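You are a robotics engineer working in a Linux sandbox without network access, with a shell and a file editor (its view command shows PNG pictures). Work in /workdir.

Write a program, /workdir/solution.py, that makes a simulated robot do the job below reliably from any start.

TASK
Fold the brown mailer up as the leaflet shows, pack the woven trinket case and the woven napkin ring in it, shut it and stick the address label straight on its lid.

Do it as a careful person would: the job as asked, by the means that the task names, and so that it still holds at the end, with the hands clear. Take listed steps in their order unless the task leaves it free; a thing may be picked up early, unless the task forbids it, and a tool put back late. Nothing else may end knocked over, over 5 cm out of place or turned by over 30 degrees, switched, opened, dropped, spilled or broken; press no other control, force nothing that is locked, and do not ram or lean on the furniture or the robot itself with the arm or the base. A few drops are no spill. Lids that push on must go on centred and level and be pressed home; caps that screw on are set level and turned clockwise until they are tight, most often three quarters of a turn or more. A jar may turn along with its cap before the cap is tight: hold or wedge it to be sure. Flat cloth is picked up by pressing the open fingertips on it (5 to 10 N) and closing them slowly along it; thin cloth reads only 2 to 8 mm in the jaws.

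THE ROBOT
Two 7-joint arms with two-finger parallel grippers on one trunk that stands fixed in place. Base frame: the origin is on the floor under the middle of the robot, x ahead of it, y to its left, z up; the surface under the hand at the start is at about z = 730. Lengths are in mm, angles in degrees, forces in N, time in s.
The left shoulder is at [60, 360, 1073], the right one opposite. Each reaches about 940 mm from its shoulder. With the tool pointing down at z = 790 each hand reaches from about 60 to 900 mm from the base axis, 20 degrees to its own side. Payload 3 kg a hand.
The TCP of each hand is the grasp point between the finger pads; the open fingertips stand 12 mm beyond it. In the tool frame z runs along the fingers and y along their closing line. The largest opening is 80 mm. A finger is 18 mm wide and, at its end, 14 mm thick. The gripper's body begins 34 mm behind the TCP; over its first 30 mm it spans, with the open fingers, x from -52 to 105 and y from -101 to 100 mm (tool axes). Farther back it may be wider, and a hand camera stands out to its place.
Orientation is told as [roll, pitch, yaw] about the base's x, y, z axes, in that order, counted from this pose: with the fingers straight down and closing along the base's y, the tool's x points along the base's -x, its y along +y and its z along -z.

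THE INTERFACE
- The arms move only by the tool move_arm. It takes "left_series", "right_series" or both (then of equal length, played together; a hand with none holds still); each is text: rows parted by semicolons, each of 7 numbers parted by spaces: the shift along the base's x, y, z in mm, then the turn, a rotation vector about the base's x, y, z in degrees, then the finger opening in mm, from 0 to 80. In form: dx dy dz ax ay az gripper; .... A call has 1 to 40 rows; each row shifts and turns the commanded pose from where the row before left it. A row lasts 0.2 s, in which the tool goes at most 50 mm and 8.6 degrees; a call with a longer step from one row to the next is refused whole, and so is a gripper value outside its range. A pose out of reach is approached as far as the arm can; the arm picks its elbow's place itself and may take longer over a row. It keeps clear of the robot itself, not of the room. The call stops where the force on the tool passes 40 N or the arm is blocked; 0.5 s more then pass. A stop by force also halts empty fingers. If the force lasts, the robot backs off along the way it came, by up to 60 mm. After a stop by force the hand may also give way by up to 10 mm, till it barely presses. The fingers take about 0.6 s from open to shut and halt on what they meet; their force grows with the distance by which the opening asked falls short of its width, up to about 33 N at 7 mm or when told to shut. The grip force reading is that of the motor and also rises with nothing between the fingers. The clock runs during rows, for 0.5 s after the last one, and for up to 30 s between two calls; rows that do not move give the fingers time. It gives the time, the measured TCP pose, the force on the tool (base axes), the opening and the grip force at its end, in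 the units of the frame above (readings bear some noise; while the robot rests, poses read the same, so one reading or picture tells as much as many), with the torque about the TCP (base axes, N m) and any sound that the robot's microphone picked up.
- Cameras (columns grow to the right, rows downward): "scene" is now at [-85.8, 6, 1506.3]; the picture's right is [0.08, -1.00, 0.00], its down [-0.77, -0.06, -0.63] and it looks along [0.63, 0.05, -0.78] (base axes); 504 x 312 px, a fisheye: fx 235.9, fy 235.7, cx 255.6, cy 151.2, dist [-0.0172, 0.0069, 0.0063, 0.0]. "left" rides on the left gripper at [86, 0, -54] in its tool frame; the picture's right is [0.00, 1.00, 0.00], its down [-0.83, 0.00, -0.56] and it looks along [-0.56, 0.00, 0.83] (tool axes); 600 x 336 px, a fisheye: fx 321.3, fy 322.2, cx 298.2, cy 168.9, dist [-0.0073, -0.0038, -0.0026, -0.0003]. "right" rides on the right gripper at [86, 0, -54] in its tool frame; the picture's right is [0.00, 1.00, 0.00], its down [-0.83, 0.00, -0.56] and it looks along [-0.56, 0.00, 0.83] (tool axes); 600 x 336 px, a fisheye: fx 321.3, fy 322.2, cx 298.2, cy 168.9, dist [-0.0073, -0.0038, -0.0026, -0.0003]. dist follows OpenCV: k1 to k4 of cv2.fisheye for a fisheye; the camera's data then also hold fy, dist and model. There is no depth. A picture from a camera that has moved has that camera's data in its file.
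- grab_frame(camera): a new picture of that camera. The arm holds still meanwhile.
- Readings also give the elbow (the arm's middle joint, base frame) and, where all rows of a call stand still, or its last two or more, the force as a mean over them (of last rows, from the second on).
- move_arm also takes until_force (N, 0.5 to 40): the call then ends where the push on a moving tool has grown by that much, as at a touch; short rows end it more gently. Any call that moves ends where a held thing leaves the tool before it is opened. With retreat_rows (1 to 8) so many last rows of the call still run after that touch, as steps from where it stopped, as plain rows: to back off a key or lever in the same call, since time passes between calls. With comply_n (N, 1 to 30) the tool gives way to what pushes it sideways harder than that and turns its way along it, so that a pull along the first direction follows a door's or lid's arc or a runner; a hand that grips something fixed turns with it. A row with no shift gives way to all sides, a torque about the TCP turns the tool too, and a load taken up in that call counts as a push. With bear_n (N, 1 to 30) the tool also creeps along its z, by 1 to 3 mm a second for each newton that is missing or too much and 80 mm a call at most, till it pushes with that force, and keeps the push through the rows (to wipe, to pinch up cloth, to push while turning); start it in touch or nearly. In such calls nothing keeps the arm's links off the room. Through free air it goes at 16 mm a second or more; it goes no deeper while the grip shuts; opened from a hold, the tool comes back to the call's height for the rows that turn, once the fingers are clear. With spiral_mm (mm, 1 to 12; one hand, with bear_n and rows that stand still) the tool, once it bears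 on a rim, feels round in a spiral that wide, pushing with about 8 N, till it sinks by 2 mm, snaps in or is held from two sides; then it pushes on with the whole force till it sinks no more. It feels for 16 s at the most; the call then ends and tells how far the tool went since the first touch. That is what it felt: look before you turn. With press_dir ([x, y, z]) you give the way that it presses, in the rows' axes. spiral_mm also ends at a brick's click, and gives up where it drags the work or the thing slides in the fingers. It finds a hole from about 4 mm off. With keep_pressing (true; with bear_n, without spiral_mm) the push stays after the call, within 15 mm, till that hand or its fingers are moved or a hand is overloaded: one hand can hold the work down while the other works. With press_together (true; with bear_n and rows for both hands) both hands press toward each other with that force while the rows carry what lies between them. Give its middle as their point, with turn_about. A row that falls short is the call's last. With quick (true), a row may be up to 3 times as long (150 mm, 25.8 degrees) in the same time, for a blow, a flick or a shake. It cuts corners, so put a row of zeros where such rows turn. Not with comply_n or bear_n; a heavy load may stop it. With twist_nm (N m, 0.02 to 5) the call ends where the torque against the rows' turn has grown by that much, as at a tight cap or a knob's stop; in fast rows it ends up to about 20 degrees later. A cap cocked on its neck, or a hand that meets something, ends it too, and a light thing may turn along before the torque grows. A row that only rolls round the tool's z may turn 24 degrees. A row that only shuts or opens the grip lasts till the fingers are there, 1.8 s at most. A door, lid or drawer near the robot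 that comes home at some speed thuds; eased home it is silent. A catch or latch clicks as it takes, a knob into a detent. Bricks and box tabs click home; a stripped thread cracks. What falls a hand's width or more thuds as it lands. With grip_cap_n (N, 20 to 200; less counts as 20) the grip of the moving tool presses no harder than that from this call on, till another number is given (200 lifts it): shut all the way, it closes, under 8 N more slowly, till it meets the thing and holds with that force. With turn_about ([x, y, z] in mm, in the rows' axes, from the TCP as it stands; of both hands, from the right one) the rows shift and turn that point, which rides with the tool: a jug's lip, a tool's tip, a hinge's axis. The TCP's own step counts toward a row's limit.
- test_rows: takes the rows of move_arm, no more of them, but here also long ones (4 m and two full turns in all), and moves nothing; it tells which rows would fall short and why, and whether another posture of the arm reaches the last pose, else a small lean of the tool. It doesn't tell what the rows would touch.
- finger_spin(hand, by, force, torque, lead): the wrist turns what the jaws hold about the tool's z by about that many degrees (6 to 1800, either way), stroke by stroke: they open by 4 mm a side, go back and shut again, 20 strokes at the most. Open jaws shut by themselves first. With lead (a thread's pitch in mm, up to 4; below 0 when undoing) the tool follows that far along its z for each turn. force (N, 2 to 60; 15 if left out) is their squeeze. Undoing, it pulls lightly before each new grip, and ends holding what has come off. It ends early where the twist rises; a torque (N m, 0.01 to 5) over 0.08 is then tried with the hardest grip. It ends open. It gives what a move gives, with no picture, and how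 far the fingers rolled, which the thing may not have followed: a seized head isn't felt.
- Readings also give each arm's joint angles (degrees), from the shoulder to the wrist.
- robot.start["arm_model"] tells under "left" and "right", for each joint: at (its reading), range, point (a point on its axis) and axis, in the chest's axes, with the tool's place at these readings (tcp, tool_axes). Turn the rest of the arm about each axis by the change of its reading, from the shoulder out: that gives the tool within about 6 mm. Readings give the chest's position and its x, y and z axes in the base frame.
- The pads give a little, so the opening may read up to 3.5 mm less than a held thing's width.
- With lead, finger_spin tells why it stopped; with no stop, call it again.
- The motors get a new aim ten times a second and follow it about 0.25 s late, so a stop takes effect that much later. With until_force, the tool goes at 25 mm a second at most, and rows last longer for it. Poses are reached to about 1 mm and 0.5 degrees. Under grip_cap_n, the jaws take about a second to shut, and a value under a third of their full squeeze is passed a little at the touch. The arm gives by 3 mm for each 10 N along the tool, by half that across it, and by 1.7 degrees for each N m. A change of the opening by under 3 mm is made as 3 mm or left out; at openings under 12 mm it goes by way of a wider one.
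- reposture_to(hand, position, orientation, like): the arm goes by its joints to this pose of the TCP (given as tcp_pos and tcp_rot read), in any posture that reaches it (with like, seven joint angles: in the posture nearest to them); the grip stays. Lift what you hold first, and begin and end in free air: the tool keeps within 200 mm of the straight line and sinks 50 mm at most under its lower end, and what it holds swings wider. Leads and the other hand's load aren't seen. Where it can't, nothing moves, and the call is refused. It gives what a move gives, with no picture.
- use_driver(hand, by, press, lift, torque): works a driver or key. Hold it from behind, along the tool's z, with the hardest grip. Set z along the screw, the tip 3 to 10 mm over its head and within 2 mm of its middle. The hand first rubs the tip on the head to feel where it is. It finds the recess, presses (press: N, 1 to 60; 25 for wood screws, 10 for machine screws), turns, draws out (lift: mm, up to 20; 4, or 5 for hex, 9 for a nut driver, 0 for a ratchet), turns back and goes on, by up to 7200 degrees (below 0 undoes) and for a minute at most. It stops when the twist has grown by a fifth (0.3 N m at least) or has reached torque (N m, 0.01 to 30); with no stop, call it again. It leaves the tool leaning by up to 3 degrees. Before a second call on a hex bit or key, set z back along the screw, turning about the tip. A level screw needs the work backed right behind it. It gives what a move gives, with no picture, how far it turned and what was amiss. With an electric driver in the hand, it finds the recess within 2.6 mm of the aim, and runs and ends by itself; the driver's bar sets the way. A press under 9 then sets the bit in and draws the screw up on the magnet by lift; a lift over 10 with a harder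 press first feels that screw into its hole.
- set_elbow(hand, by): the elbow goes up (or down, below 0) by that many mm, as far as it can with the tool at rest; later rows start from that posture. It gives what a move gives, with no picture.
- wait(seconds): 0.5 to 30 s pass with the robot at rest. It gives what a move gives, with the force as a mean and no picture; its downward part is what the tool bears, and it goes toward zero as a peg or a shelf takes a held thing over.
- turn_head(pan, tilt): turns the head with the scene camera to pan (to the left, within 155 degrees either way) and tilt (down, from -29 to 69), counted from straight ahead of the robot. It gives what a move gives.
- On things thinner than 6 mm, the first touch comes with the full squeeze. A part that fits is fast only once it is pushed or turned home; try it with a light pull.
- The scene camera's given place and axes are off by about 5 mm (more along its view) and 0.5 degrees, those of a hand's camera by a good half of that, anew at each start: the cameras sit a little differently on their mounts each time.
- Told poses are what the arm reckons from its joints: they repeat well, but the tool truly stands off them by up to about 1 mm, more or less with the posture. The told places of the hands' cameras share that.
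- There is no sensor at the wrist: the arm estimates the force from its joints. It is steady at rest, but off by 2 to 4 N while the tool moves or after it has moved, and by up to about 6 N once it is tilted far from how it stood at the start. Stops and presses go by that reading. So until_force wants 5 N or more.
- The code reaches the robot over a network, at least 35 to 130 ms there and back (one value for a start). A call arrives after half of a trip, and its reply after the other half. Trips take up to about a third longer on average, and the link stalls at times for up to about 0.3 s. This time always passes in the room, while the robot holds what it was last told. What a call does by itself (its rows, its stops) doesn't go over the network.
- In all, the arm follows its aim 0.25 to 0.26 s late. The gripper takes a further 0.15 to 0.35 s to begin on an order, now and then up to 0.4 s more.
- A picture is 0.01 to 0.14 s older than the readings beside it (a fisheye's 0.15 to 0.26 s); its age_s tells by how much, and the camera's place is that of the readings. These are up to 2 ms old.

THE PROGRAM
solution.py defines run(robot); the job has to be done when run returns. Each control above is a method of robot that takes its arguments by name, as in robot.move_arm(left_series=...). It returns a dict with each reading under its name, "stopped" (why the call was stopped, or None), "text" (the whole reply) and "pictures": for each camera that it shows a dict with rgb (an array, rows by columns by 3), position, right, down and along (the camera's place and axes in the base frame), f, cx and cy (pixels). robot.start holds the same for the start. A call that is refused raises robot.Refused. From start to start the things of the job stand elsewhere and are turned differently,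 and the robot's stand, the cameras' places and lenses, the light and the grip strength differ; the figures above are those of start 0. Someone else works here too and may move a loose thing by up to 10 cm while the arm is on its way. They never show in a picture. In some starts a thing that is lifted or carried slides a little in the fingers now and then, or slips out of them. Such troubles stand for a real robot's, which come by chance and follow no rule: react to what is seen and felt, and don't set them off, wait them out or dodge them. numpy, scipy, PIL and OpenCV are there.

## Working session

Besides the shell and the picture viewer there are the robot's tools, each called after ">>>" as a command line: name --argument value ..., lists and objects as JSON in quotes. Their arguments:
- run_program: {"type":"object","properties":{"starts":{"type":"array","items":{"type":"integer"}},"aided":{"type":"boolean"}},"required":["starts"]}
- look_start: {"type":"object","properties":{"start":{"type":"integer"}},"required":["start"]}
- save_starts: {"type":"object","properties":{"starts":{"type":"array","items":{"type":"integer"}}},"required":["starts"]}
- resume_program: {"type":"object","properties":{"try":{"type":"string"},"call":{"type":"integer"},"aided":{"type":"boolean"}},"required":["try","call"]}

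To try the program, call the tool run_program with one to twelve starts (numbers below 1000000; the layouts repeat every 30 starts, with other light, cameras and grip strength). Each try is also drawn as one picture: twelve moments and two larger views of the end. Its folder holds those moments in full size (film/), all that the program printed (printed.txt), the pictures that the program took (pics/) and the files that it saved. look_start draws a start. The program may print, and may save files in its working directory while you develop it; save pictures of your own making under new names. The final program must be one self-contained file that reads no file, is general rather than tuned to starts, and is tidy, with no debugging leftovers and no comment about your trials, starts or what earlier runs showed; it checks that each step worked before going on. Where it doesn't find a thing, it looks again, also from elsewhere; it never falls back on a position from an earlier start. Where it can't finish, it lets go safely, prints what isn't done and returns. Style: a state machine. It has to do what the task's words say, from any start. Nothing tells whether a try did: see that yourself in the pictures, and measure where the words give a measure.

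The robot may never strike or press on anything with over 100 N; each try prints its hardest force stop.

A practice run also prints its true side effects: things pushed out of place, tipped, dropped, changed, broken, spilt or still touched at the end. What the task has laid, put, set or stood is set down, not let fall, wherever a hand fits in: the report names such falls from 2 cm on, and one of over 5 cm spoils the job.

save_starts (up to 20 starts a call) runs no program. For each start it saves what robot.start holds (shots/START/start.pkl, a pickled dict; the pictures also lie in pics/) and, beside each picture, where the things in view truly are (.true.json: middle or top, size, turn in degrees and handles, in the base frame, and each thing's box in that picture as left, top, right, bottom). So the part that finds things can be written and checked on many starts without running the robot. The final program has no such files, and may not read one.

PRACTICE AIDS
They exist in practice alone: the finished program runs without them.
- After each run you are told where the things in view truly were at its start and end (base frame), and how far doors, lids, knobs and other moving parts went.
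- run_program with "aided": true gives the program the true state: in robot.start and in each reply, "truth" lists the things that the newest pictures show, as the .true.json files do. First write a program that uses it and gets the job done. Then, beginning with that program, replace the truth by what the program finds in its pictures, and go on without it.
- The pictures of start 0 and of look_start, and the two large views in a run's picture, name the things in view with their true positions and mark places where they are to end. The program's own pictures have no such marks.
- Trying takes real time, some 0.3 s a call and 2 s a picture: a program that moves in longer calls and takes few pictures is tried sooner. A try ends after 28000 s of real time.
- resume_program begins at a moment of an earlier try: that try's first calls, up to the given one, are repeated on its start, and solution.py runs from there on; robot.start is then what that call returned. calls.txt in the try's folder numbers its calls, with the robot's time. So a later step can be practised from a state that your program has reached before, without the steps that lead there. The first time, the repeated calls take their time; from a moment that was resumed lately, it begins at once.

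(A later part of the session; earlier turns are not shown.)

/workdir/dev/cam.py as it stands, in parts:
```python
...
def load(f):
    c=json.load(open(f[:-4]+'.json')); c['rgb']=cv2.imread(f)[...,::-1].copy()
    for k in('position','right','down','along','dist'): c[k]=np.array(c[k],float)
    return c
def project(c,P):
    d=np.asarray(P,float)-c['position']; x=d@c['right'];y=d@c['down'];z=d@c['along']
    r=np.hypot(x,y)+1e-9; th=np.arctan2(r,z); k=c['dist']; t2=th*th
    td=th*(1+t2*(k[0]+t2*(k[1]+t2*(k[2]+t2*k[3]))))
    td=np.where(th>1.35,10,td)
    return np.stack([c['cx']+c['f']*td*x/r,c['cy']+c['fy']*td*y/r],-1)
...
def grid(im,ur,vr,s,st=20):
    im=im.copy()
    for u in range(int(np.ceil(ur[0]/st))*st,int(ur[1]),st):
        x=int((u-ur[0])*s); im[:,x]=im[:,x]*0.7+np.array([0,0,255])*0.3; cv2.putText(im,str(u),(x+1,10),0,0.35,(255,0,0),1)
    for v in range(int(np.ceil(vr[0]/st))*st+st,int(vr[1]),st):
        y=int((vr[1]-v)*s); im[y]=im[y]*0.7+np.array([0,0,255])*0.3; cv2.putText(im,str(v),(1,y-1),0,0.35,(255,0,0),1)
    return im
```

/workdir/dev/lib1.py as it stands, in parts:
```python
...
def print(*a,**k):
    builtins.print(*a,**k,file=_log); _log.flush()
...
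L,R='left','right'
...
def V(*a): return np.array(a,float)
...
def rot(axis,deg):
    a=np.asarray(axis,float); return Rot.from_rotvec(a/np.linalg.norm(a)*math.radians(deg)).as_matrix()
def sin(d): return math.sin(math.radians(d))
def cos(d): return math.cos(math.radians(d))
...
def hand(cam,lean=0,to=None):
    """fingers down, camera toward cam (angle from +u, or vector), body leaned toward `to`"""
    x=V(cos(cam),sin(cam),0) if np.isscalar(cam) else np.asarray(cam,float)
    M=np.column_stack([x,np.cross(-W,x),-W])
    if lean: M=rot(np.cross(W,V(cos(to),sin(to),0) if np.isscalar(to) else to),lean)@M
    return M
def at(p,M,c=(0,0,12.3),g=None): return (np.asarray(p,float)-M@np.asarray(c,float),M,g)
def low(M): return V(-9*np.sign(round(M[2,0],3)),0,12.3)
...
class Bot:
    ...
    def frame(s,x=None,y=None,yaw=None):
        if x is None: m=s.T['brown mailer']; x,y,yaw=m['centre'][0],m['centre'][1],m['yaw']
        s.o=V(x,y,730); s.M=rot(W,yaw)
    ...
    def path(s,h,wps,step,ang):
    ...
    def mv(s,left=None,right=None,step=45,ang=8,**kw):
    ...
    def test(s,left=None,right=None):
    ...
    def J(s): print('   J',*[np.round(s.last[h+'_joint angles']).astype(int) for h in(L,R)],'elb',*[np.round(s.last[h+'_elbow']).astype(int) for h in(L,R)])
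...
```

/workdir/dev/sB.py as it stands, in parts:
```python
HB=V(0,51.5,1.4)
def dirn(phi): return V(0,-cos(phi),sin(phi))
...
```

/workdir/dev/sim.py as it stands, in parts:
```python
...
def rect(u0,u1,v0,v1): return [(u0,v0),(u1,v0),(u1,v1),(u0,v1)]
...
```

View /workdir/pics/a.png

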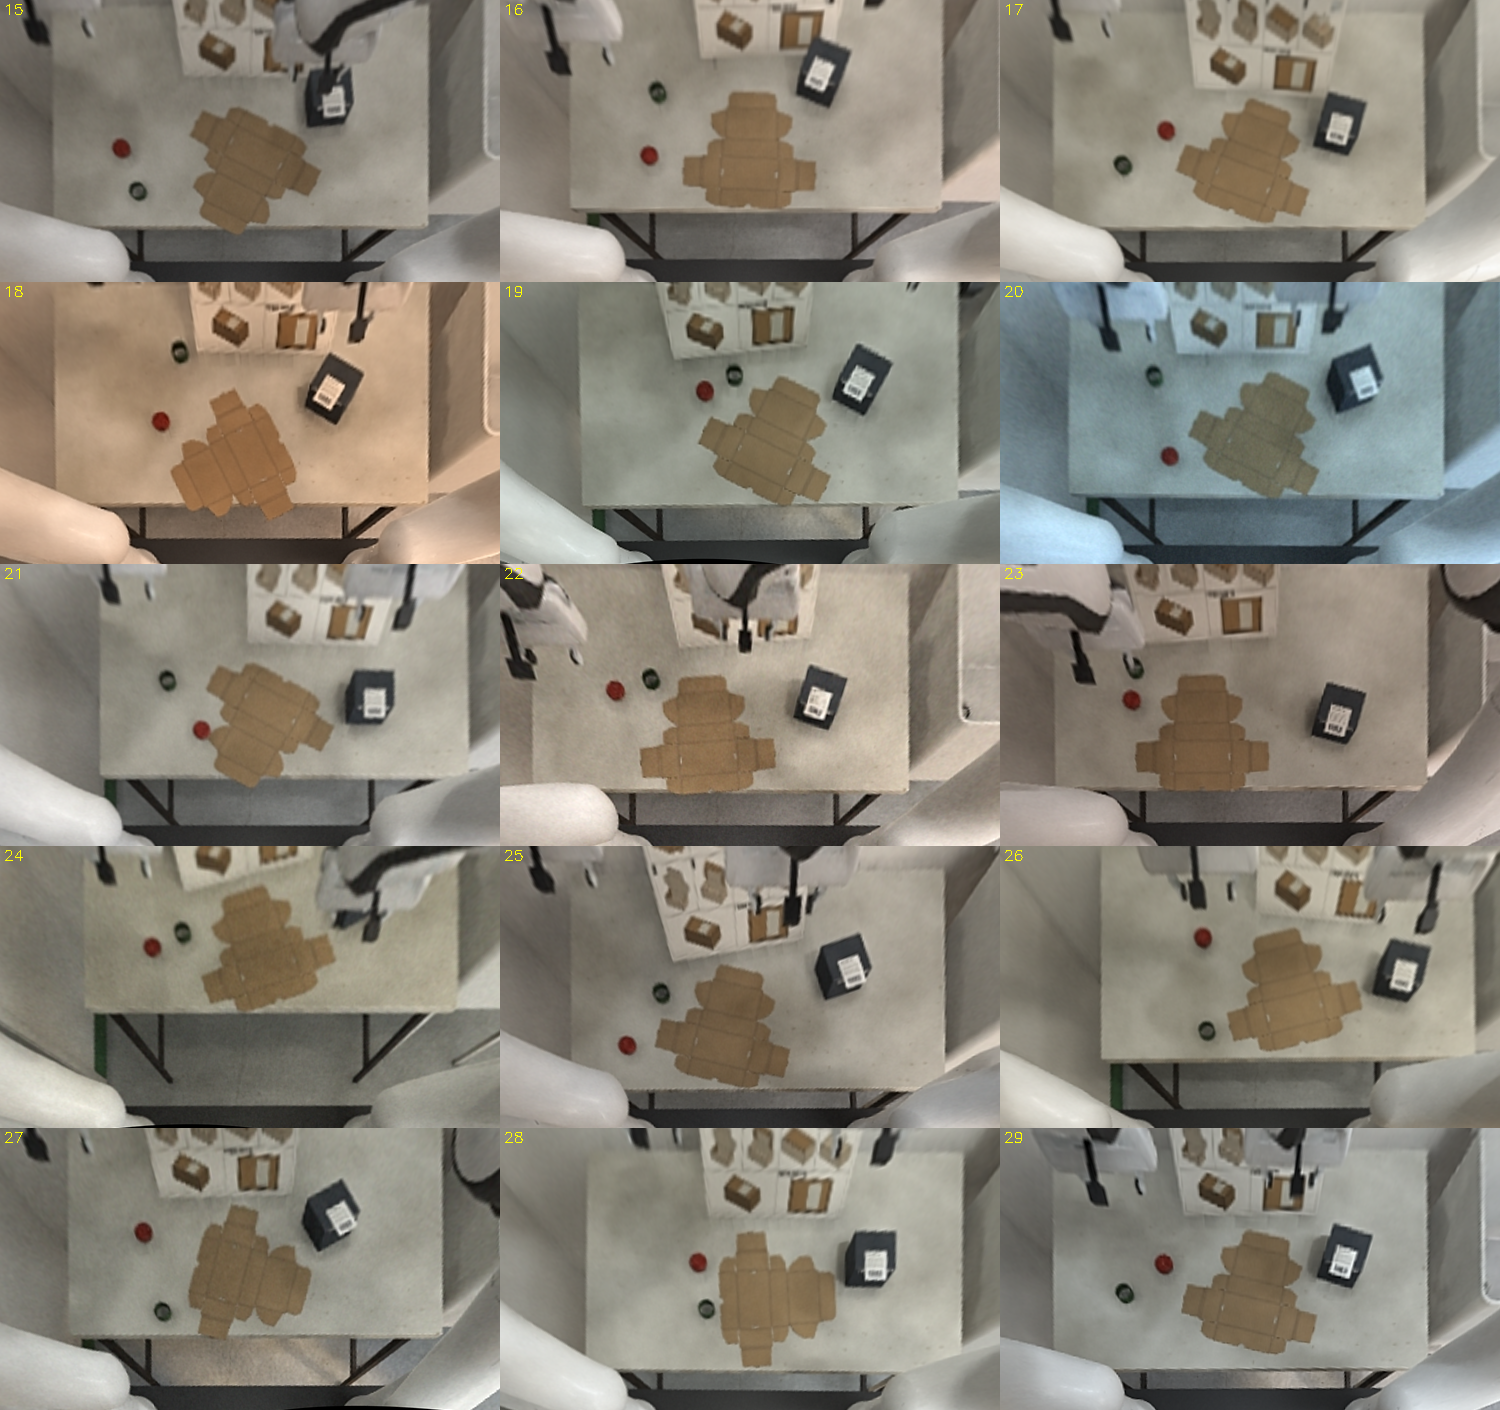

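```bash
cd /workdir; for r in 016_start6 017_start6 018_start6 020_start6 020_start7 026_start6; do echo "== $r"; cut -c1-170 runs/$r/log.txt | head -14; done; sed -n '/^def main\|^def run/,$p' runs/026_start6/solution.py | tail -22 | cut -c1-200
```

```text
== 016_start6
   J [  -6   50   43  104  -33   56 -140] [ 41  28  10 130 -12  23  72] elb [ 346  335 1229] [ 219 -204 1312]
   !! off right [  -0.  -121.    15.8] [   0.7 -127.    49. ] [40.9, 29.0, 9.5, 129.3, -11.9, 22.7, 72.4]
   !! off right [  -0.  -121.     8.3] [   0.6 -127.1   41.6] [41.3, 30.1, 9.2, 129.0, -12.2, 21.8, 72.6]
5 t11 touch l[-4.9 36.7 21.4] F[-1 -2  0] r[   0.6 -127.1   41.6] F[ 1 -1  1] | 512 32 731 -102 0  
   !! off right [  -0.  -121.    28.1] [   0.3 -127.    62.4] [36.4, 27.5, 13.8, 129.6, -15.3, 24.5, 74.7]
   !! off right [  -0.  -121.    40.9] [   0.3 -127.    74.9] [32.7, 26.1, 17.5, 129.9, -17.3, 26.3, 76.1]
8 t28 hold l[-4.7 37.2 16.9] F[-2 -9 14] r[   0.4 -127.3   74.9] F[ 1  0 -1] | 512 31 731 -102 0  
9 t30 push2 l[-4.8 35.6 16.7] F[ 0  1 12] r[   0.4 -127.2   74.8] F[ 1  0 -1] | 510 32 731 -102 0  
   !! off right [  -0.  -121.    45.6] [  -0.3 -126.6   79.4] [32.4, 25.5, 17.8, 129.9, -16.9, 26.8, 75.8]
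10 t31  up l[-4.8 35.6 16.7] F[ 0  1 12] r[  -0.3 -126.6   79.4] F[ 1  0 -1] | 510 32 731 -102 0  
   !! off right [  -0.  -121.    42.8] [   0.  -127.5   76.6] [32.6, 25.9, 17.6, 129.9, -17.1, 26.4, 76.0]
   !! off right [  -0.  -121.    40.9] [  -0.2 -127.2   74.7] [32.8, 26.2, 17.4, 129.7, -17.2, 26.3, 76.1]
13 t35  down l[-4.7 36.  16.7] F[-2 -7 15] r[  -0.2 -127.2   74.7] F[1 0 0] | 510 32 731 -102 0  
14 t36  push l[-4.7 35.4 16.7] F[ 1  2 11] r[  -0.2 -127.    74.7] F[1 0 0] | 510 32 731 -102 0  
== 017_start6
right hand would fall short: row 1 (row 1: the arm would meet the other arm; short by 32.0 mm and 0.0 degrees; no clear posture reaches the last pose from here; it does w
   !! off right [  -0.  -121.    15.8] [   0.3 -126.6   48.1] [40.9, 29.1, 9.5, 129.2, -11.9, 22.6, 72.3]
clock: 7.6
left_tcp_pos: [548.7, 29.2, 751.5]
left_tcp_rot: [0.2, -15.0, 167.9]
left_wrist_force: [-1.9, 1.1, 0.0]
left_torque: [0.08, -0.35, 0.17]
left_finger_gap: 59.9
left_grasp_force: 0.0
left_joint angles: [-6.9, 55.6, 43.5, 101.9, -38.5, 55.5, -137.2]
left_elbow: [358.9, 339.0, 1202.0]
right_tcp_pos: [388.1, 58.0, 778.1]
right_tcp_rot: [-0.1, 0.1, -12.0]
right_wrist_force: [-1.5, -0.7, 0.4]
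== 018_start6
   J [18 50 15 88  1 82 19] [ 41  28  10 130 -12  23  72] elb [ 332  250 1216] [ 219 -204 1312]
5 t7 touch l[-20.1  10.7  23. ] F[ 1 -2 -2] r[   0.7 -120.8   12.5] F[ 0 -2  1] | 512 32 731 -102 0  
7 t11 hold l[-19.7  10.5  17.7] F[-3 -9 16] r[  -0.3 -121.1   12.6] F[ 1 -1  3] | 512 32 731 -102 0  
8 t12 push3 l[-19.7   8.7  17.9] F[ 0  2 11] r[  -0.3 -121.1   12.6] F[ 1 -1  3] | 510 32 731 -102 0  
9 t14  up l[-19.7   8.6  17.8] F[ 0  2 11] r[  -0.1 -120.7   16. ] F[ 1 -1 -1] | 510 32 731 -102 0  
   !! ['stopped in row 4 (left hand): the force on the tool passed its limit at 40 N (the readings are from after the stop); the commanded pose is now the measured one'] 
12 t18  down l[-19.5   9.8  17.9] F[ 2 -2  0] r[  -0.2 -120.5   12.6] F[ 1 -1  2] | 511 32 731 -102 0  
13 t20  push l[-19.8   8.   17.6] F[ 1  1 13] r[  -0.1 -120.4   12.6] F[0 0 2] | 509 32 731 -102 0  
14 t21   to4 l[-19.9   7.9  17.6] F[ 1  1 12] r[   0.6 -121.1   16.9] F[-1 -1 -1] | 509 32 731 -102 0  
15 t23   to8 l[-19.9   7.8  17.6] F[ 1  1 12] r[   0.2 -120.4   20.3] F[ 1 -1 -1] | 509 32 731 -102 0  
16 t24   to14 l[-19.9   7.8  17.6] F[ 1  1 12] r[   0.1 -119.9   26.5] F[ 1 -1 -1] | 509 32 731 -102 0  
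20 t30  down l[-19.7   9.9  17.8] F[ 0 -9 16] r[   0.5 -121.8   13. ] F[ 1 -1  0] | 511 32 731 -102 0  
21 t31 push5 l[-20.    6.4  17.8] F[ 0  3 10] r[   0.6 -121.7   12.9] F[ 1 -2  0] | 508 32 731 -102 0  
22 t33  up l[-19.9   6.3  17.8] F[ 0  3 11] r[   0.3 -121.3   16.3] F[ 0 -2 -2] | 508 32 731 -102 0  
== 020_start6
   J [ 20  32  12 125 -16  24 -57] [ 22  16   1 148   0  16 -56] elb [ 277  261 1296] [ 212 -297 1355]
z0 0.4999999999999538
8 t11 hold l[-20.5   0.3  14.9] F[-4 -5 17] r[226.4  -0.4  15.6] F[ 0 -2 -1] | 512 32 731 -102 0  
--- pre 2 step 1.5 shift 0.0
 low r[224.6  -0.2   0. ] F[ 0.2 -1.1  0.2] tip 0.0 [0.0, -0.0, -0.0] [512.0, 32.0, 731.0]
 push r[220.9  -0.1   0.1] F[6.2 0.1 0.1] tip 0.0 [0.0, -0.0, -0.0] [512.0, 32.0, 731.0]
 up5 r[220.8   0.    3.9] F[ 6.5 -2.3 -1.2] tip 4.1 [1.8, 0.3, 0.0] [512.0, 32.0, 731.0]
 up12 r[218.4  -0.9  11.7] F[ 0.3 -1.4 -0.9] tip 3.2 [0.9, 0.8, 0.5] [512.0, 32.0, 731.0]
 rel r[225.   -0.7  13.6] F[-0.8 -1.1 -0.2] tip 3.2 [0.9, 0.8, 0.5] [512.0, 32.0, 731.0]
 flat r[224.4  -0.9  13. ] F[ 2.4 -2.   0.4] tip 0.0 [0.0, -0.0, 0.0] [512.0, 32.0, 731.0]
--- pre 3.5 step 1.5 shift 0.0
 low r[223.3  -0.7   0. ] F[ 1.5 -1.1  1.6] tip 0.0 [0.0, -0.0, 0.0] [512.0, 32.0, 731.0]
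 push r[220.7  -0.3   0. ] F[13.6 -2.8  5.6] tip 0.0 [0.0, -0.0, 0.0] [512.0, 32.0, 731.0]
 up5 r[219.8  -0.1   3. ] F[11.5 -1.4 -0.9] tip 2.9 [1.4, 0.0, 0.0] [513.0, 32.0, 731.0]
== 020_start7
   !! ['right hand out of reach, approached as far as the arm can: row 17 (row 17: joint 7 at its end (1 is at the shoulder); short by 6.0 mm and 4.0 degrees)'] [ 23.7  3
   J [ 24  33  20 129  35   6 -82] [ 78  64 -74  93  64  75 119] elb [ 267  238 1294] [ 200  -89 1189]
   !! ['right hand out of reach, approached as far as the arm can: row 1 (row 1: the arm would meet the other arm; short by 27.0 mm and 7.0 degrees)'] [ 77.9  65.5 -75.3 
   !! off right [ 58.4 209.7 167.9] [ 64.4 202.1 185.5] [78.0, 65.5, -75.3, 92.8, 65.2, 75.4, 118.6]
   !! off right [ 51.9 216.6 150.2] [ 64.4 202.1 185.5] [78.0, 65.5, -75.3, 92.8, 65.2, 75.4, 118.6]
   !! off right [ 45.5 223.4 132.6] [ 64.4 202.1 185.5] [78.0, 65.5, -75.3, 92.8, 65.2, 75.4, 118.6]
   !! off right [ 39.  230.3 115. ] [ 64.4 202.1 185.5] [78.0, 65.5, -75.3, 92.8, 65.2, 75.4, 118.6]
   !! off right [ 32.6 237.2  97.3] [ 64.4 202.1 185.5] [78.0, 65.5, -75.3, 92.8, 65.2, 75.4, 118.6]
   !! off right [ 26.1 244.1  79.7] [ 64.4 202.2 185.5] [78.0, 65.5, -75.3, 92.8, 65.2, 75.4, 118.6]
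   !! off right [ 19.7 251.   62.1] [ 64.4 202.2 185.5] [78.0, 65.5, -75.3, 92.8, 65.2, 75.4, 118.6]
   !! off right [ 13.2 257.9  44.4] [ 64.4 202.1 185.5] [78.0, 65.5, -75.3, 92.8, 65.2, 75.4, 118.6]
   !! off right [  6.8 264.8  26.8] [ 64.4 202.1 185.5] [78.0, 65.5, -75.3, 92.8, 65.2, 75.4, 118.6]
   !! off right [  0.3 271.7   9.2] [ 64.4 202.1 185.5] [78.0, 65.5, -75.3, 92.8, 65.2, 75.4, 118.6]
   !! off right [  0.  272.    8.3] [ 64.4 202.1 185.5] [78.0, 65.5, -75.3, 92.8, 65.2, 75.4, 118.6]
== 026_start6
-- 410 -30 -84
-30 (35, 102) [ 0.   0.9 -0.4] [-0.  -0.4 -0.9] left: row 8, 9, 10, 11 (row 8: meets the other arm; short by 5.0 mm and 0.0 degrees; another posture of the ar
-30 (45, 102) [ 0.3  0.9 -0.4] [-0.3 -0.3 -0.9] ok
-30 (65, 100) [ 0.3  0.9 -0.4] [-0.3 -0.3 -0.9] ok
-30 (45, 102) [-0.1  0.9 -0.4] [-0.4 -0.4 -0.9] ok
-30 (65, 100) [-0.1  0.9 -0.4] [-0.4 -0.4 -0.9] ok
-30 (45, 102) [-0.4  0.9 -0.2] [-0.4 -0.4 -0.9] ok
-30 (45, 102) [-0.6  0.7  0.3] [-0.6 -0.2 -0.8] ok
-30 (45, 104) [ 0.  -0.8  0.6] [-0.  -0.6 -0.8] left: row 10, 11 (row 10: meets the other arm; short by 31.0 mm and 0.0 degrees; another posture of the arm re
-30 (55, 104) [-0.2 -0.7  0.7] [-0.3 -0.6 -0.7] ok
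-45 (35, 102) [ 0.   0.9 -0.4] [-0.  -0.4 -0.9] left: row 9, 10, 11 (row 9: meets the other arm; short by 31.0 mm and 0.0 degrees; another posture of the arm 
-45 (45, 102) [ 0.3  0.9 -0.4] [-0.3 -0.3 -0.9] ok
-45 (65, 100) [ 0.3  0.9 -0.4] [-0.3 -0.3 -0.9] ok
-45 (45, 102) [-0.1  0.9 -0.4] [-0.4 -0.4 -0.9] ok
def run(robot):
    b=Bot(robot)
    HB=V(0,51.5,1.4); dirn=lambda phi:V(0,-cos(phi),sin(phi))
    b.frame(480,0,-90)
    b.mv([at((-200,-100,200),hand(180))],[at((200,100,200),hand(45))])
    for x,y,yaw in[(410,-30,-84),(320,0,-90),(500,0,-100)]:
      b.frame(x,y,yaw); print('--',x,y,yaw)
      for u,lean in[(-30,10),(-45,10),(-60,10)]:
        G=hand(180,lean,180); Mr=lambda rho:rot(U,rho)@G; c=V(0,-40,12.3)+G.T@W*14
        P=lambda phi,r:HB+V(u,0,0)+dirn(phi)*r
        wl=[at(P(0,170),Mr(18),c)]*2+[at(P(p,159),Mr(18),c) for p in range(0,76,15)]+[at(HB+V(u,0,130),Mr(0))]
        for ph,MH in[((35,102),hand(90,25,90)),((45,102),hand(70,28,45)),((65,100),hand(70,28,45)),((45,102),hand(90,30,45)),((65,100),hand(90,30,45)),((45,102),hand(110,30,45)),((45,102),hand(135,40,
            wr=[at(V(*ph,150)+V(80,0,0),hand(20) if MH[1,0]>0 else hand(-60)),at(V(*ph,3),MH,low(MH))]
            print(u,ph,MH[:,0],MH[:,2],b.test([wl[0]]*2+wl,wr))
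```

```bash
cd /workdir; head -c 3500 runs/025_start6/log.txt; grep -n "" runs/025_start6/printed.txt | head -20 | cut -c1-200
```

```text
0 225 12 0 0 {'stopped': None, 'text': 'left hand would fall short: row 2 (row 2: the arm would meet the other arm; short by 80.0 mm and 0.0 degrees; no clear posture reaches the last pose from here)', 'left hand would fall short': 'row 2 (row 2: the arm would meet the other arm; short by 80.0 mm and 0.0 degrees; no clear posture reaches the last pose from here)', 'pictures': {}}
0 180 0 -100 -100 {'stopped': None, 'text': 'left hand would fall short: row 2 (row 2: the arm would meet the other arm; short by 103.0 mm and 0.0 degrees; no clear posture reaches the last pose from here; it does with the tool turned by [0.0, -30.0, 0.0] degrees about the base axes)', 'left hand would fall short': 'row 2 (row 2: the arm would meet the other arm; short by 103.0 mm and 0.0 degrees; no clear posture reaches the last pose from here; it does with the tool turned by [0.0, -30.0, 0.0] degrees about the base axes)', 'pictures': {}}
0 270 12 -100 60 {'stopped': None, 'text': 'left hand would fall short: row 2 (row 2: the arm would meet the other arm; short by 155.0 mm and 0.0 degrees; no clear posture reaches the last pose from here)', 'left hand would fall short': 'row 2 (row 2: the arm would meet the other arm; short by 155.0 mm and 0.0 degrees; no clear posture reaches the last pose from here)', 'pictures': {}}
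0 270 25 50 0 {'stopped': None, 'text': 'left hand would fall short: row 2 (row 2: the arm would meet the other arm; short by 49.0 mm and 0.0 degrees; no clear posture reaches the last pose from here; it does with the tool turned by [-29.0, -1.0, -7.0] degrees about the base axes)', 'left hand would fall short': 'row 2 (row 2: the arm would meet the other arm; short by 49.0 mm and 0.0 degrees; no clear posture reaches the last pose from here; it does with the tool turned by [-29.0, -1.0, -7.0] degrees about the base axes)', 'pictures': {}}
1 270 0 -140 -100 {'stopped': None, 'text': 'left hand would fall short: row 2 (row 2: the arm would meet the other arm; short by 105.0 mm and 0.0 degrees; no clear posture reaches the last pose from here; it does with the tool turned by [15.0, 0.0, 0.0] degrees about the base axes)', 'left hand would fall short': 'row 2 (row 2: the arm would meet the other arm; short by 105.0 mm and 0.0 degrees; no clear posture reaches the last pose from here; it does with the tool turned by [15.0, 0.0, 0.0] degrees about the base axes)', 'pictures': {}}
1 180 12 0 0 {'stopped': None, 'text': 'left hand would fall short: row 2 (row 2: the arm would meet the other arm; short by 80.0 mm and 0.0 degrees; no clear posture reaches the last pose from here)', 'left hand would fall short': 'row 2 (row 2: the arm would meet the other arm; short by 80.0 mm and 0.0 degrees; no clear posture reaches the last pose from here)', 'pictures': {}}
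1 180 25 0 0 {'stopped': None, 'text': 'left hand would fall short: row 2 (row 2: the arm would meet the other arm; short by 41.0 mm and 0.0 degrees; no clear posture reaches the last pose from here; it does with the tool turned by [-22.0, 20.0, -4.0] degrees about the base axes)', 'left hand would fall short': 'row 2 (row 2: the arm would meet the other arm; short by 41.0 mm and 0.0 degrees; no clear posture reaches the last pose from here; it does with the tool turned by [-22.0, 20.0, -4.0] degrees about the base axes)', 'pictures': {}}
1 225 0 -140 60 {'stopped': None, 'text': 'left hand would fall short: row 2 (row 2: the arm would meet the other arm; short by 123.0 mm and 0.0 degrees; no cle
```

```bash
cd /workdir/dev; python3 - <<'EOF'
import json,glob,pickle
out=[]
for n in range(30):
    T={}
    for f in glob.glob(f'/workdir/shots/{n}/pics/*.true.json'):
        for t in json.load(open(f))['things']: T[t['name']]=t
    t=T['address label']; out.append((n,int(t['centre'][0]),int(t['centre'][1]),int(t['yaw'])))
open('lab.txt','w').write('LAB='+repr(sorted(out,key=lambda r:r[1]))+'\n')
S=pickle.load(open('/workdir/shots/0/start.pkl','rb')); print(S['arm_model']['right']['range'])
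EOF
cat lab.txt > e53.py; cat >> e53.py <<'EOF'
def main(b):
    b.frame(0,0,-90)
    b.mv([(V(-300,450,250),hand(180))],[(V(300,500,250),hand(0))]); b.J()
    for x in(295,310,330,360,400,480,550):
        for y in(-70,0,70,140):
            b.frame(x,y,-90); res=[]
            for roll in(18,10):
                u=-68
                G=lambda lean:hand(180,lean,180); Mr=lambda rho,lean=10:rot(U,rho)@G(lean)
                MH=hand(72,26,50); ph=V(40,101,2.8)
                def push(phi,r):
                    lean=np.interp(phi,[20,75],[-8,8]); return at(HB+V(u,0,0)+dirn(phi)*r,Mr(roll,lean),V(0,-40,12.3)+G(lean).T@W*14)
                grip=lambda phi,rho,r=130:at(HB+V(u,0,0)+dirn(phi)*103+dirn(90-rho)*(r-103),Mr(rho))
                wl=[at((u,-120,120),Mr(roll,-8),g=80),push(0,170),push(0,158),push(20,158),push(40,158),push(60,158),push(75,158),grip(90,0)]
                wr=[at(ph+V(100,0,150),hand(0),g=0),at(ph,MH,low(MH))]
                res.append(b.test(wl,wr))
                if res[-1]=='ok': break
            print(x,y,res)
    b.frame(0,0,-90); b.mv([(V(-400,450,250),hand(180))]); 
    for n,x,y,yaw in LAB[:18]:
        b.frame(x,y,yaw); res=[]
        for lam in(48,40):
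          for cam in(0,):
            M=rot(U,lam)@hand(cam); P=lambda v,z,g=None:at((0,v,z),M,g=g)
            w=[P(-50,150,40),P(-55,95),P(-26,77),P(-5,125)]
            pth=b.path(R,w,3000,60); p,N=b.p[R],b.R[R]; r=[]
            for q,K,g in pth: r.append(' '.join('%.3f'%x for x in [*(q-p),*Rot.from_matrix(K@N.T).as_rotvec(degrees=True),g])); p,N=q,K
            res.append(b.r.test_rows(right_series='; '.join(r))['text'].replace('right hand would fall short: ','').replace(' (1 is at the shoulder)','')[:200])
        print(n,x,y,yaw,res)
EOF
cat lib1.py sB.py e53.py > ../solution.py
```

```text
[[-164.0, 164.0], [-99.0, 99.0], [-164.0, 164.0], [6.0, 174.0], [-164.0, 164.0], [-33.0, 179.0], [-209.0, 119.0]]
```

>>> run_program --starts '[4]' --aided true

```text
start 4: the program ran to its end; ended at 13 s after 78 calls; force stops 0; side effects: none; picture: runs/059_start4/film.png
truly, at the start (base frame, mm): brown mailer middle [397.0, -54.0, 731.0], turned -93.0 degrees; woven trinket case middle [322.0, 227.0, 741.0], turned 58.0 degrees; brown mailer inside top [401.0, -54.0, 733.0], turned -93.0 degrees; woven napkin ring middle [515.0, 232.0, 740.0], turned -118.0 degrees; address label middle [387.0, -434.0, 805.0], turned -101.0 degrees; brown mailer right back ear middle [470.0, -170.0, 731.0], turned to 0.0 degrees (shut 90.0, open 0.0); brown mailer right inner wall middle [389.0, -238.0, 731.0], turned to -0.0 degrees (shut 90.0, open 0.0); label feeder middle [429.0, -442.0, 767.0], turned -101.0 degrees; brown mailer left inner wall middle [406.0, 131.0, 731.0], turned to -0.0 degrees (shut 90.0, open 0.0); brown mailer right wall top middle [390.0, -207.0, 731.0], turned to -0.0 degrees (shut 90.0, open 0.0); brown mailer right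 lid wing middle [551.0, -164.0, 731.0], turned to 0.0 degrees (shut 90.0, open 0.0); brown mailer left lid wing middle [561.0, 41.0, 731.0], turned to 0.0 degrees (shut 90.0, open 0.0); brown mailer left back ear middle [481.0, 55.0, 731.0], turned to 0.0 degrees (shut 90.0, open 0.0); brown mailer right outer wall middle [391.0, -176.0, 731.0], turned to -0.0 degrees (shut 90.0, open 0.0); brown mailer left wall top middle [404.0, 100.0, 731.0], turned to -0.0 degrees (shut 90.0, open 0.0); brown mailer left outer wall middle [403.0, 68.0, 731.0], turned to -0.0 degrees (shut 90.0, open 0.0)
truly, at the end (base frame, mm): brown mailer middle [397.0, -54.0, 731.0], turned -93.0 degrees; woven trinket case middle [322.0, 227.0, 741.0], turned 58.0 degrees; brown mailer inside top [401.0, -54.0, 733.0], turned -93.0 degrees; woven napkin ring middle [515.0, 232.0, 740.0], turned -118.0 degrees; address label middle [387.0, -434.0, 805.0], turned -101.0 degrees; label feeder middle [429.0, -442.0, 767.0], turned -101.0 degrees; brown mailer right inner wall middle [389.0, -238.0, 731.0], turned to -0.0 degrees (shut 90.0, open 0.0); brown mailer right back ear middle [470.0, -170.0, 731.0], turned to 0.0 degrees (shut 90.0, open 0.0); brown mailer right wall top middle [390.0, -207.0, 731.0], turned to -0.0 degrees (shut 90.0, open 0.0); brown mailer right lid wing middle [551.0, -164.0, 731.0], turned to 0.0 degrees (shut 90.0, open 0.0); brown mailer right outer wall middle [391.0, -176.0, 731.0], turned to -0.0 degrees (shut 90.0, open 0.0); leaflet middle [770.0, -206.0, 863.0], turned -91.0 degrees; brown mailer right front ear middle [313.0, -162.0, 731.0], turned to -0.0 degrees (shut 90.0, open 0.0); brown mailer back wall middle [477.0, -57.0, 731.0], turned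 to -0.0 degrees (shut 90.0, open 0.0); brown mailer lid middle [555.0, -61.0, 731.0], turned to -0.0 degrees (shut 90.0, open 0.0); brown mailer tuck flap middle [630.0, -65.0, 731.0], turned to -0.0 degrees (shut 90.0, open 0.0)
truly, parts that move: brown mailer right back ear turns from 90 (shut) to 0 (open) degrees: 0 at the start, 0 to 0 on the way, 0 at the end; brown mailer right inner wall turns from 90 (shut) to 0 (open) degrees: -0 at the start, -0 to -0 on the way, -0 at the end; brown mailer left inner wall turns from 90 (shut) to 0 (open) degrees: -0 at the start, -0 to -0 on the way, -0 at the end; brown mailer right wall top turns from 90 (shut) to 0 (open) degrees: -0 at the start, -0 to -0 on the way, -0 at the end; brown mailer right lid wing turns from 90 (shut) to 0 (open) degrees: 0 at the start, 0 to 0 on the way, 0 at the end; brown mailer left lid wing turns from 90 (shut) to 0 (open) degrees: 0 at the start, 0 to 0 on the way, 0 at the end; brown mailer left back ear turns from 90 (shut) to 0 (open) degrees: 0 at the start, 0 to 0 on the way, 0 at the end; brown mailer right outer wall turns from 90 (shut) to 0 (open) degrees: -0 at the start, -0 to -0 on the way, -0 at the end
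```

```bash
cd /workdir; ./dev/L 420
```

```text
19:49:15
== 059_start4
   J [ 14 -19  -6 154  -3  45 -80] [ 14 -10  -6 145  -2  46 -81] elb [  38  374 1399] [  86 -362 1399]
295 -70 ["left: row 2, 3 (row 2: meets the robot's body; short by 34.0 mm and 0.0 degrees; another posture of the arm re", "left: row 2, 3 (row 2: meets the robot's body; short by 32.0 mm and 0.0 degrees; another posture of the arm re"]
295 0 ["left: row 2, 3 (row 2: meets the robot's body; short by 34.0 mm and 0.0 degrees; another posture of the arm re", "left: row 2, 3 (row 2: meets the robot's body; short by 32.0 mm and 0.0 degrees; another posture of the arm re"]
295 70 ['left: row 1, 2, 3 (row 1: joint 2, 4 at its end; short by 140.0 mm and 8.0 degrees; another posture of the arm', 'left: row 1, 2, 3 (row 1: joint 2, 4 at its end; short by 74.0 mm and 3.0 degrees; another posture of the arm ']
295 140 ["left: row 1, 2, 3, 4, 5, 6, 7, 8 (row 1: meets the robot's body; short by 178.0 mm and 11.0 degrees; another p", 'left: row 1, 2, 3, 4, 5, 6 (row 1: joint 2, 4 at its end; short by 143.0 mm and 5.0 degrees; another posture o']
310 -70 ["left: row 2 (row 2: meets the robot's body; short by 4.0 mm and 0.0 degrees; another posture of the arm reache", 'ok']
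310 0 ["left: row 2 (row 2: meets the robot's body; short by 4.0 mm and 0.0 degrees; another posture of the arm reache", 'ok']
310 70 ['left: row 1, 2 (row 1: joint 2, 4 at its end; short by 118.0 mm and 7.0 degrees; another posture of the arm re', 'ok']
310 140 ['left: row 1, 2, 3, 4, 5, 6 (row 1: joint 2, 4 at its end; short by 149.0 mm and 9.0 degrees; another posture o', 'left: row 1, 2, 3, 4, 5 (row 1: joint 2, 4 at its end; short by 129.0 mm and 6.0 degrees; another posture of t']
330 -70 ['ok']
330 0 ['ok']
330 70 ['left: row 1 (row 1: joint 2, 4 at its end; short by 68.0 mm and 4.0 degrees; another posture of the arm reache', 'ok']
330 140 ['left: row 1, 2, 3, 4, 5 (row 1: joint 2, 4 at its end; short by 129.0 mm and 8.0 degrees; another posture of t', 'left: row 1, 2, 3 (row 1: joint 2, 4 at its end; short by 106.0 mm and 5.0 degrees; another posture of the arm']
360 -70 ['ok']
360 0 ['ok']
360 70 ['ok']
360 140 ['left: row 1, 2 (row 1: joint 2, 4 at its end; short by 99.0 mm and 8.0 degrees; another posture of the arm rea', 'left: row 1, 2 (row 1: joint 2, 4 at its end; short by 72.0 mm and 4.0 degrees; another posture of the arm rea']
400 -70 ['ok']
400 0 ['ok']
400 70 ['ok']
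400 140 ['left: row 1, 2 (row 1: joint 4 at its end; short by 51.0 mm and 5.0 degrees; another posture of the arm reache', 'ok']
480 -70 ['ok']
480 0 ['ok']
480 70 ['ok']
480 140 ['ok']
550 -70 ['ok']
550 0 ['ok']
550 70 ['ok']
550 140 ['ok']
4 387 -434 -101 ["row 1, 2, 3, 4 (row 1: the arm would meet the robot's body; short by 44.0 mm and 9.0 degrees; no clear posture reaches the last pose from here; it does with the tool turned by [-10.0, 2.0, -11.0] degr", 'row 1, 2, 3, 4 (row 1: joint 4, 7 at its end; short by 18.0 mm and 3.0 degrees; no clear posture reaches the last pose from here; it does with the tool turned by [-10.0, -9.0, -7.0] degrees about th
23 435 -253 -105 ['every row is in reach', 'every row is in reach']
8 450 -346 -80 ['row 1, 2 (row 1: joint 4, 7 at its end; short by 6.0 mm and 2.0 degrees; another posture of the arm reaches the last pose)', 'every row is in reach']
14 461 -329 -73 ['row 2 (row 2: joint 4, 7 at its end; short by 37.0 mm and 1.0 degrees; another posture of the arm reaches the last pose)', 'every row is in reach']
10 467 -346 -70 ["row 1, 2 (row 1: the arm would meet the robot's body; short by 4.0 mm and 1.0 degrees; another posture of the arm reaches the last pose)", 'every row is in reach']
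3 477 -337 -108 ['every row is in reach', 'every row is in reach']
22 494 -205 -109 ['every row is in reach', 'every row is in reach']
21 499 -373 -90 ['every row is in reach', 'every row is in reach']
28 503 -355 -90 ['every row is in reach', 'every row is in reach']
29 506 -271 -108 ['every row is in reach', 'every row is in reach']
26 521 -448 -103 ['every row is in reach', 'every row is in reach']
11 522 -323 -113 ['every row is in reach', 'every row is in reach']
9 523 -302 -75 ['every row is in reach', 'every row is in reach']
2 525 -267 -61 ['every row is in reach', 'every row is in reach']
17 529 -264 -105 ['every row is in reach', 'every row is in reach']
1 531 -378 -63 ['every row is in reach', 'every row is in reach']
25 534 -292 -71 ['every row is in reach', 'every row is in reach']
18 561 -226 -121 ['every row is in reach', 'every row is in reach']
```

```bash
cd /workdir; ls runs/058_start6/pics | head; ls shots/6/pics; cat shots/6/pics/000_right.json | head -c 700; echo; cat > dev/v2.py <<'EOF'
import sys; sys.path.insert(0,'/workdir/dev')
from cam import *
import glob
best=[]
for n in range(30):
    T={}
    for f in glob.glob(f'/workdir/shots/{n}/pics/*.true.json'):
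        for t in json.load(open(f))['things']: T[t['name']]=t
    m=T['brown mailer']; a=np.radians(m['yaw']); ex=np.array([np.cos(a),np.sin(a),0]); ey=np.array([-np.sin(a),np.cos(a),0]); o=np.array([*m['centre'][:2],732.8])
    for h in('left','right'):
        c=load(f'/workdir/shots/{n}/pics/000_{h}.png')
        P=np.array([o+u*ex+v*ey for u,v in((215,-53),(215,53),(137,-108),(77,258),(-77,258),(0,-108))]); q=project(c,P)
        if (q[:,0]>0).all() and (q[:,0]<600).all() and (q[:,1]>0).all() and (q[:,1]<336).all(): best.append((np.linalg.norm(c['position']-o-ex*100),n,h,o,ex,ey))
best.sort(key=lambda b:b[0]); print([(int(b[0]),b[1],b[2]) for b in best])
d,n,h,o,ex,ey=best[0]
c=load(f'/workdir/shots/{n}/pics/000_{h}.png')
im=grid(rect(c,o,ex,ey,(-230,230),(-130,280),2.6),(-230,230),(-130,280),2.6)
cv2.imwrite('/workdir/pics/a.png',im[...,::-1])
EOF
python3 dev/v2.py; sed -n 1,60p dev/sim.py | cut -c1-220
```

```text
000_left.json
000_left.png
000_right.json
000_right.png
000_scene.json
000_scene.png
006_scene.json
006_scene.png
008_scene.json
008_scene.png
000_left.json
000_left.png
000_left.true.json
000_right.json
000_right.png
000_right.true.json
000_scene.json
000_scene.png
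000_scene.true.json
{"position": [453.7, -120.2, 1087.1], "right": [-0.0004, 1.0, 0.0008], "down": [0.8263, -0.0, 0.5632], "along": [0.5632, 0.001, -0.8263], "f": 321.3, "cx": 298.2, "cy": 168.9, "fy": 322.2, "dist": [-0.0073, -0.0038, -0.0026, -0.0003], "model": "fisheye", "age_s": 0.166}
[(396, 24, 'right'), (451, 13, 'right')]
"""My own rough offline model of the blank and two floating hands (for path planning only)."""
import numpy as np, mujoco, cv2, math
from scipy.spatial.transform import Rotation as Rot
from scipy.spatial import ConvexHull
T=1.4
def f(*a): return ' '.join('%.6f'%(x/1000) for x in np.ravel(a))
meshes=[];POLY={}
def conv(name,pts,rgba='.7 .55 .35 1',extra=''):
    pts=np.array(pts,float); POLY[name]=pts
    lo,hi=pts.min(0),pts.max(0)
    if len(pts)==8 and all(np.all(np.isclose(p,lo)|np.isclose(p,hi)) for p in pts):
        return f'<geom name="{name}" type="box" pos="{f((lo+hi)/2)}" size="{f((hi-lo)/2)}" rgba="{rgba}" {extra}/>'
    meshes.append(f'<mesh name="{name}" vertex="{f(pts)}"/>')
    return f'<geom name="{name}" type="mesh" mesh="{name}" rgba="{rgba}" {extra}/>'
def box(x,y,z): return [(a,b,c) for a in x for b in y for c in z]
def plate(name,poly,rgba='.7 .55 .35 1'): return conv(name,[(u,v,w) for u,v in poly for w in(-T,T)],rgba,'density="180" friction="0.45" priority="1" ')
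def rect(u0,u1,v0,v1): return [(u0,v0),(u1,v0),(u1,v1),(u0,v1)]
LEN={}
def panel(name,pos,axis,poly,L,kids='',rgba='.7 .55 .35 1',lim=(-5,140)):
    LEN[name]=L
    return f'<body name="{name}"><joint name="{name}" pos="{f(pos[0],pos[1],0)}" axis="{axis[0]} {axis[1]} 0" range="{lim[0]} {lim[1]}" armature="2e-5" damping="{L*2e-5}" frictionloss="{L*1.4e-4}" solreffriction="0.004 1
WING=[(82,202.5),(129,186),(129,154),(123,141),(114,129),(102,119),(88,112),(82,112)]
def build(items=False):
    meshes.clear()
    def ear(s,t): return panel('LR'[s>0]+('back' if t>0 else 'front')+'Ear',(90*s,0),(0,-s),[(s*u,t*v) for u,v in[(90,53.5),(137.5,53.5),(137.5,92),(112,107),(90,107)]],54,rgba='.8 .45 .3 1',lim=(-5,175))
    def side(s):
        n='LR'[s>0]
        inner=panel(n+'inner',(157.1*s,0),(0,-s),[(157.1*s,48.5),(211.5*s,45.5),(211.5*s,-45.5),(157.1*s,-48.5)],97,rgba='.6 .65 .35 1')
        top=panel(n+'top',(150.3*s,0),(0,-s),rect(150.3*s,157.1*s,-49,49),98,inner,rgba='.5 .4 .6 1')
        return panel(n+'outer',(93.3*s,0),(0,-s),rect(93.3*s,150.3*s,-53,53),103,top,rgba='.75 .65 .4 1')
    def wing(s): return panel('LR'[s>0]+'wing',(82*s,0),(0,-s),[(s*u,v) for u,v in WING],90,rgba='.8 .45 .3 1')
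    tuck=panel('tuck',(0,208.2),(1,0),[(-77,208.2),(77,208.2),(77,238),(71,252),(57,258),(-57,258),(-71,252),(-77,238)],154,rgba='.6 .65 .35 1')
    lid=panel('lid',(0,108.5),(1,0),rect(-82,82,108.5,208.2),164,tuck+wing(1)+wing(-1),rgba='.75 .65 .4 1')
    back=panel('back',(0,51.5),(1,0),rect(-90,90,51.5,108.5),180,lid+ear(1,1)+ear(-1,1))
    front=panel('front',(0,-51.5),(-1,0),rect(-90,90,-108.5,-51.5),180,ear(1,-1)+ear(-1,-1))
    blank=f'<body name="floor" pos="0 0 0.0014"><freejoint name="floor"/>{plate("floor",rect(-93.3,93.3,-51.5,51.5),".6 .47 .3 1")}{front}{back}{side(1)}{side(-1)}</body>'
    def hand(h):
        n=h[0]; wh='.9 .9 .9 1' if n=='r' else '.7 .8 .95 1'; e='mass="0" friction="0.6"'
        fing=''
        for k,s in enumerate((1,-1)):
            fing+=f'<body name="{n}f{k}" gravcomp="1"><inertial pos="0 0 0" mass="0.1" diaginertia="1e-4 1e-4 1e-4"/><joint name="{n}f{k}" type="slide" axis="0 {s} 0" range="0 0.04" damping="200" armature="1"/>'
            fing+=conv(f'{n}pad{k}',box((-9,9),(0,8*s),(-5.7,12.3)),'.15 .15 .15 1','mass="0" friction="1.0" priority="2" condim="4"')
            fing+=conv(f'{n}fin{k}',box((-9,9),(8*s,14*s),(12.2,))+box((-10,10),(8*s,26*s),(-34,))+box((-10,10),(26*s,),(-22,)),wh,e)+'</body>'
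        g=conv(n+'body',box((-20,20),(-101,100),(-34,))+box((-31,31),(-101,100),(-60,-95)),wh,e)
        g+=conv(n+'cube',box((-52,0),(-22,22),(-36,-75)),'.5 .5 .5 1',e)
        g+=conv(n+'cam',box((62,105),(-22,22),(-50,-95)),'.2 .2 .3 1',e)+conv(n+'stalk',box((0,70),(-12,12),(-75,-105)),'.2 .2 .3 1',e)
        g+=conv(n+'wrist',[(r*math.cos(a),r*math.sin(a),z) for a in np.arange(8)*math.pi/4 for r,z in((45,-95),(58,-150),(58,-290))],wh,e)
        j=''.join(f'<joint name="{n}{a}" type="slide" axis="{ax}" stiffness="3400" damping="380"/>' for a,ax in zip('xyz',('1 0 0','0 1 0','0 0 1')))
        return f'<body name="{h}" gravcomp="1">{j}<joint name="{n}b" type="ball" stiffness="60" damping="6.5"/><inertial pos="0 0 0" mass="2" diaginertia=".02 .02 .02"/>{g}{fing}</body>'
    w=blank+hand('left')+hand('right')+conv('table',box((-600,600),(-400,500),(-30,0)),'.85 .85 .8 1','friction="0.45"')
    act=''.join(f'<position name="{n}{k}" joint="{n}f{k}" kp="9400" forcerange="-33 33"/>' for n in'lr' for k in(0,1))
    eq=''.join(f'<joint joint1="{n}f0" joint2="{n}f1" solref="0.004 1"/>' for n in'lr')
    ex=''.join(f'<exclude body1="{n}f0" body2="{n}f1"/>' for n in'lr')
    return f'<mujoco><option timestep="0.001" integrator="implicitfast" cone="elliptic" impratio="10"/><default><geom solref="0.003 1" solimp=".97 .995 .0005"/><joint solreflimit="0.003 1" solimplimit=".98 .999 .001"/></
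R0=np.diag([-1.,1.,-1.]); HS=('left','right')
class Refused(Exception): pass
class Sim:
    """box frame = world, placed at base O with yaw -90"""
    Refused=Refused
    def __init__(s,O=(520,0,730),edge=None):
```

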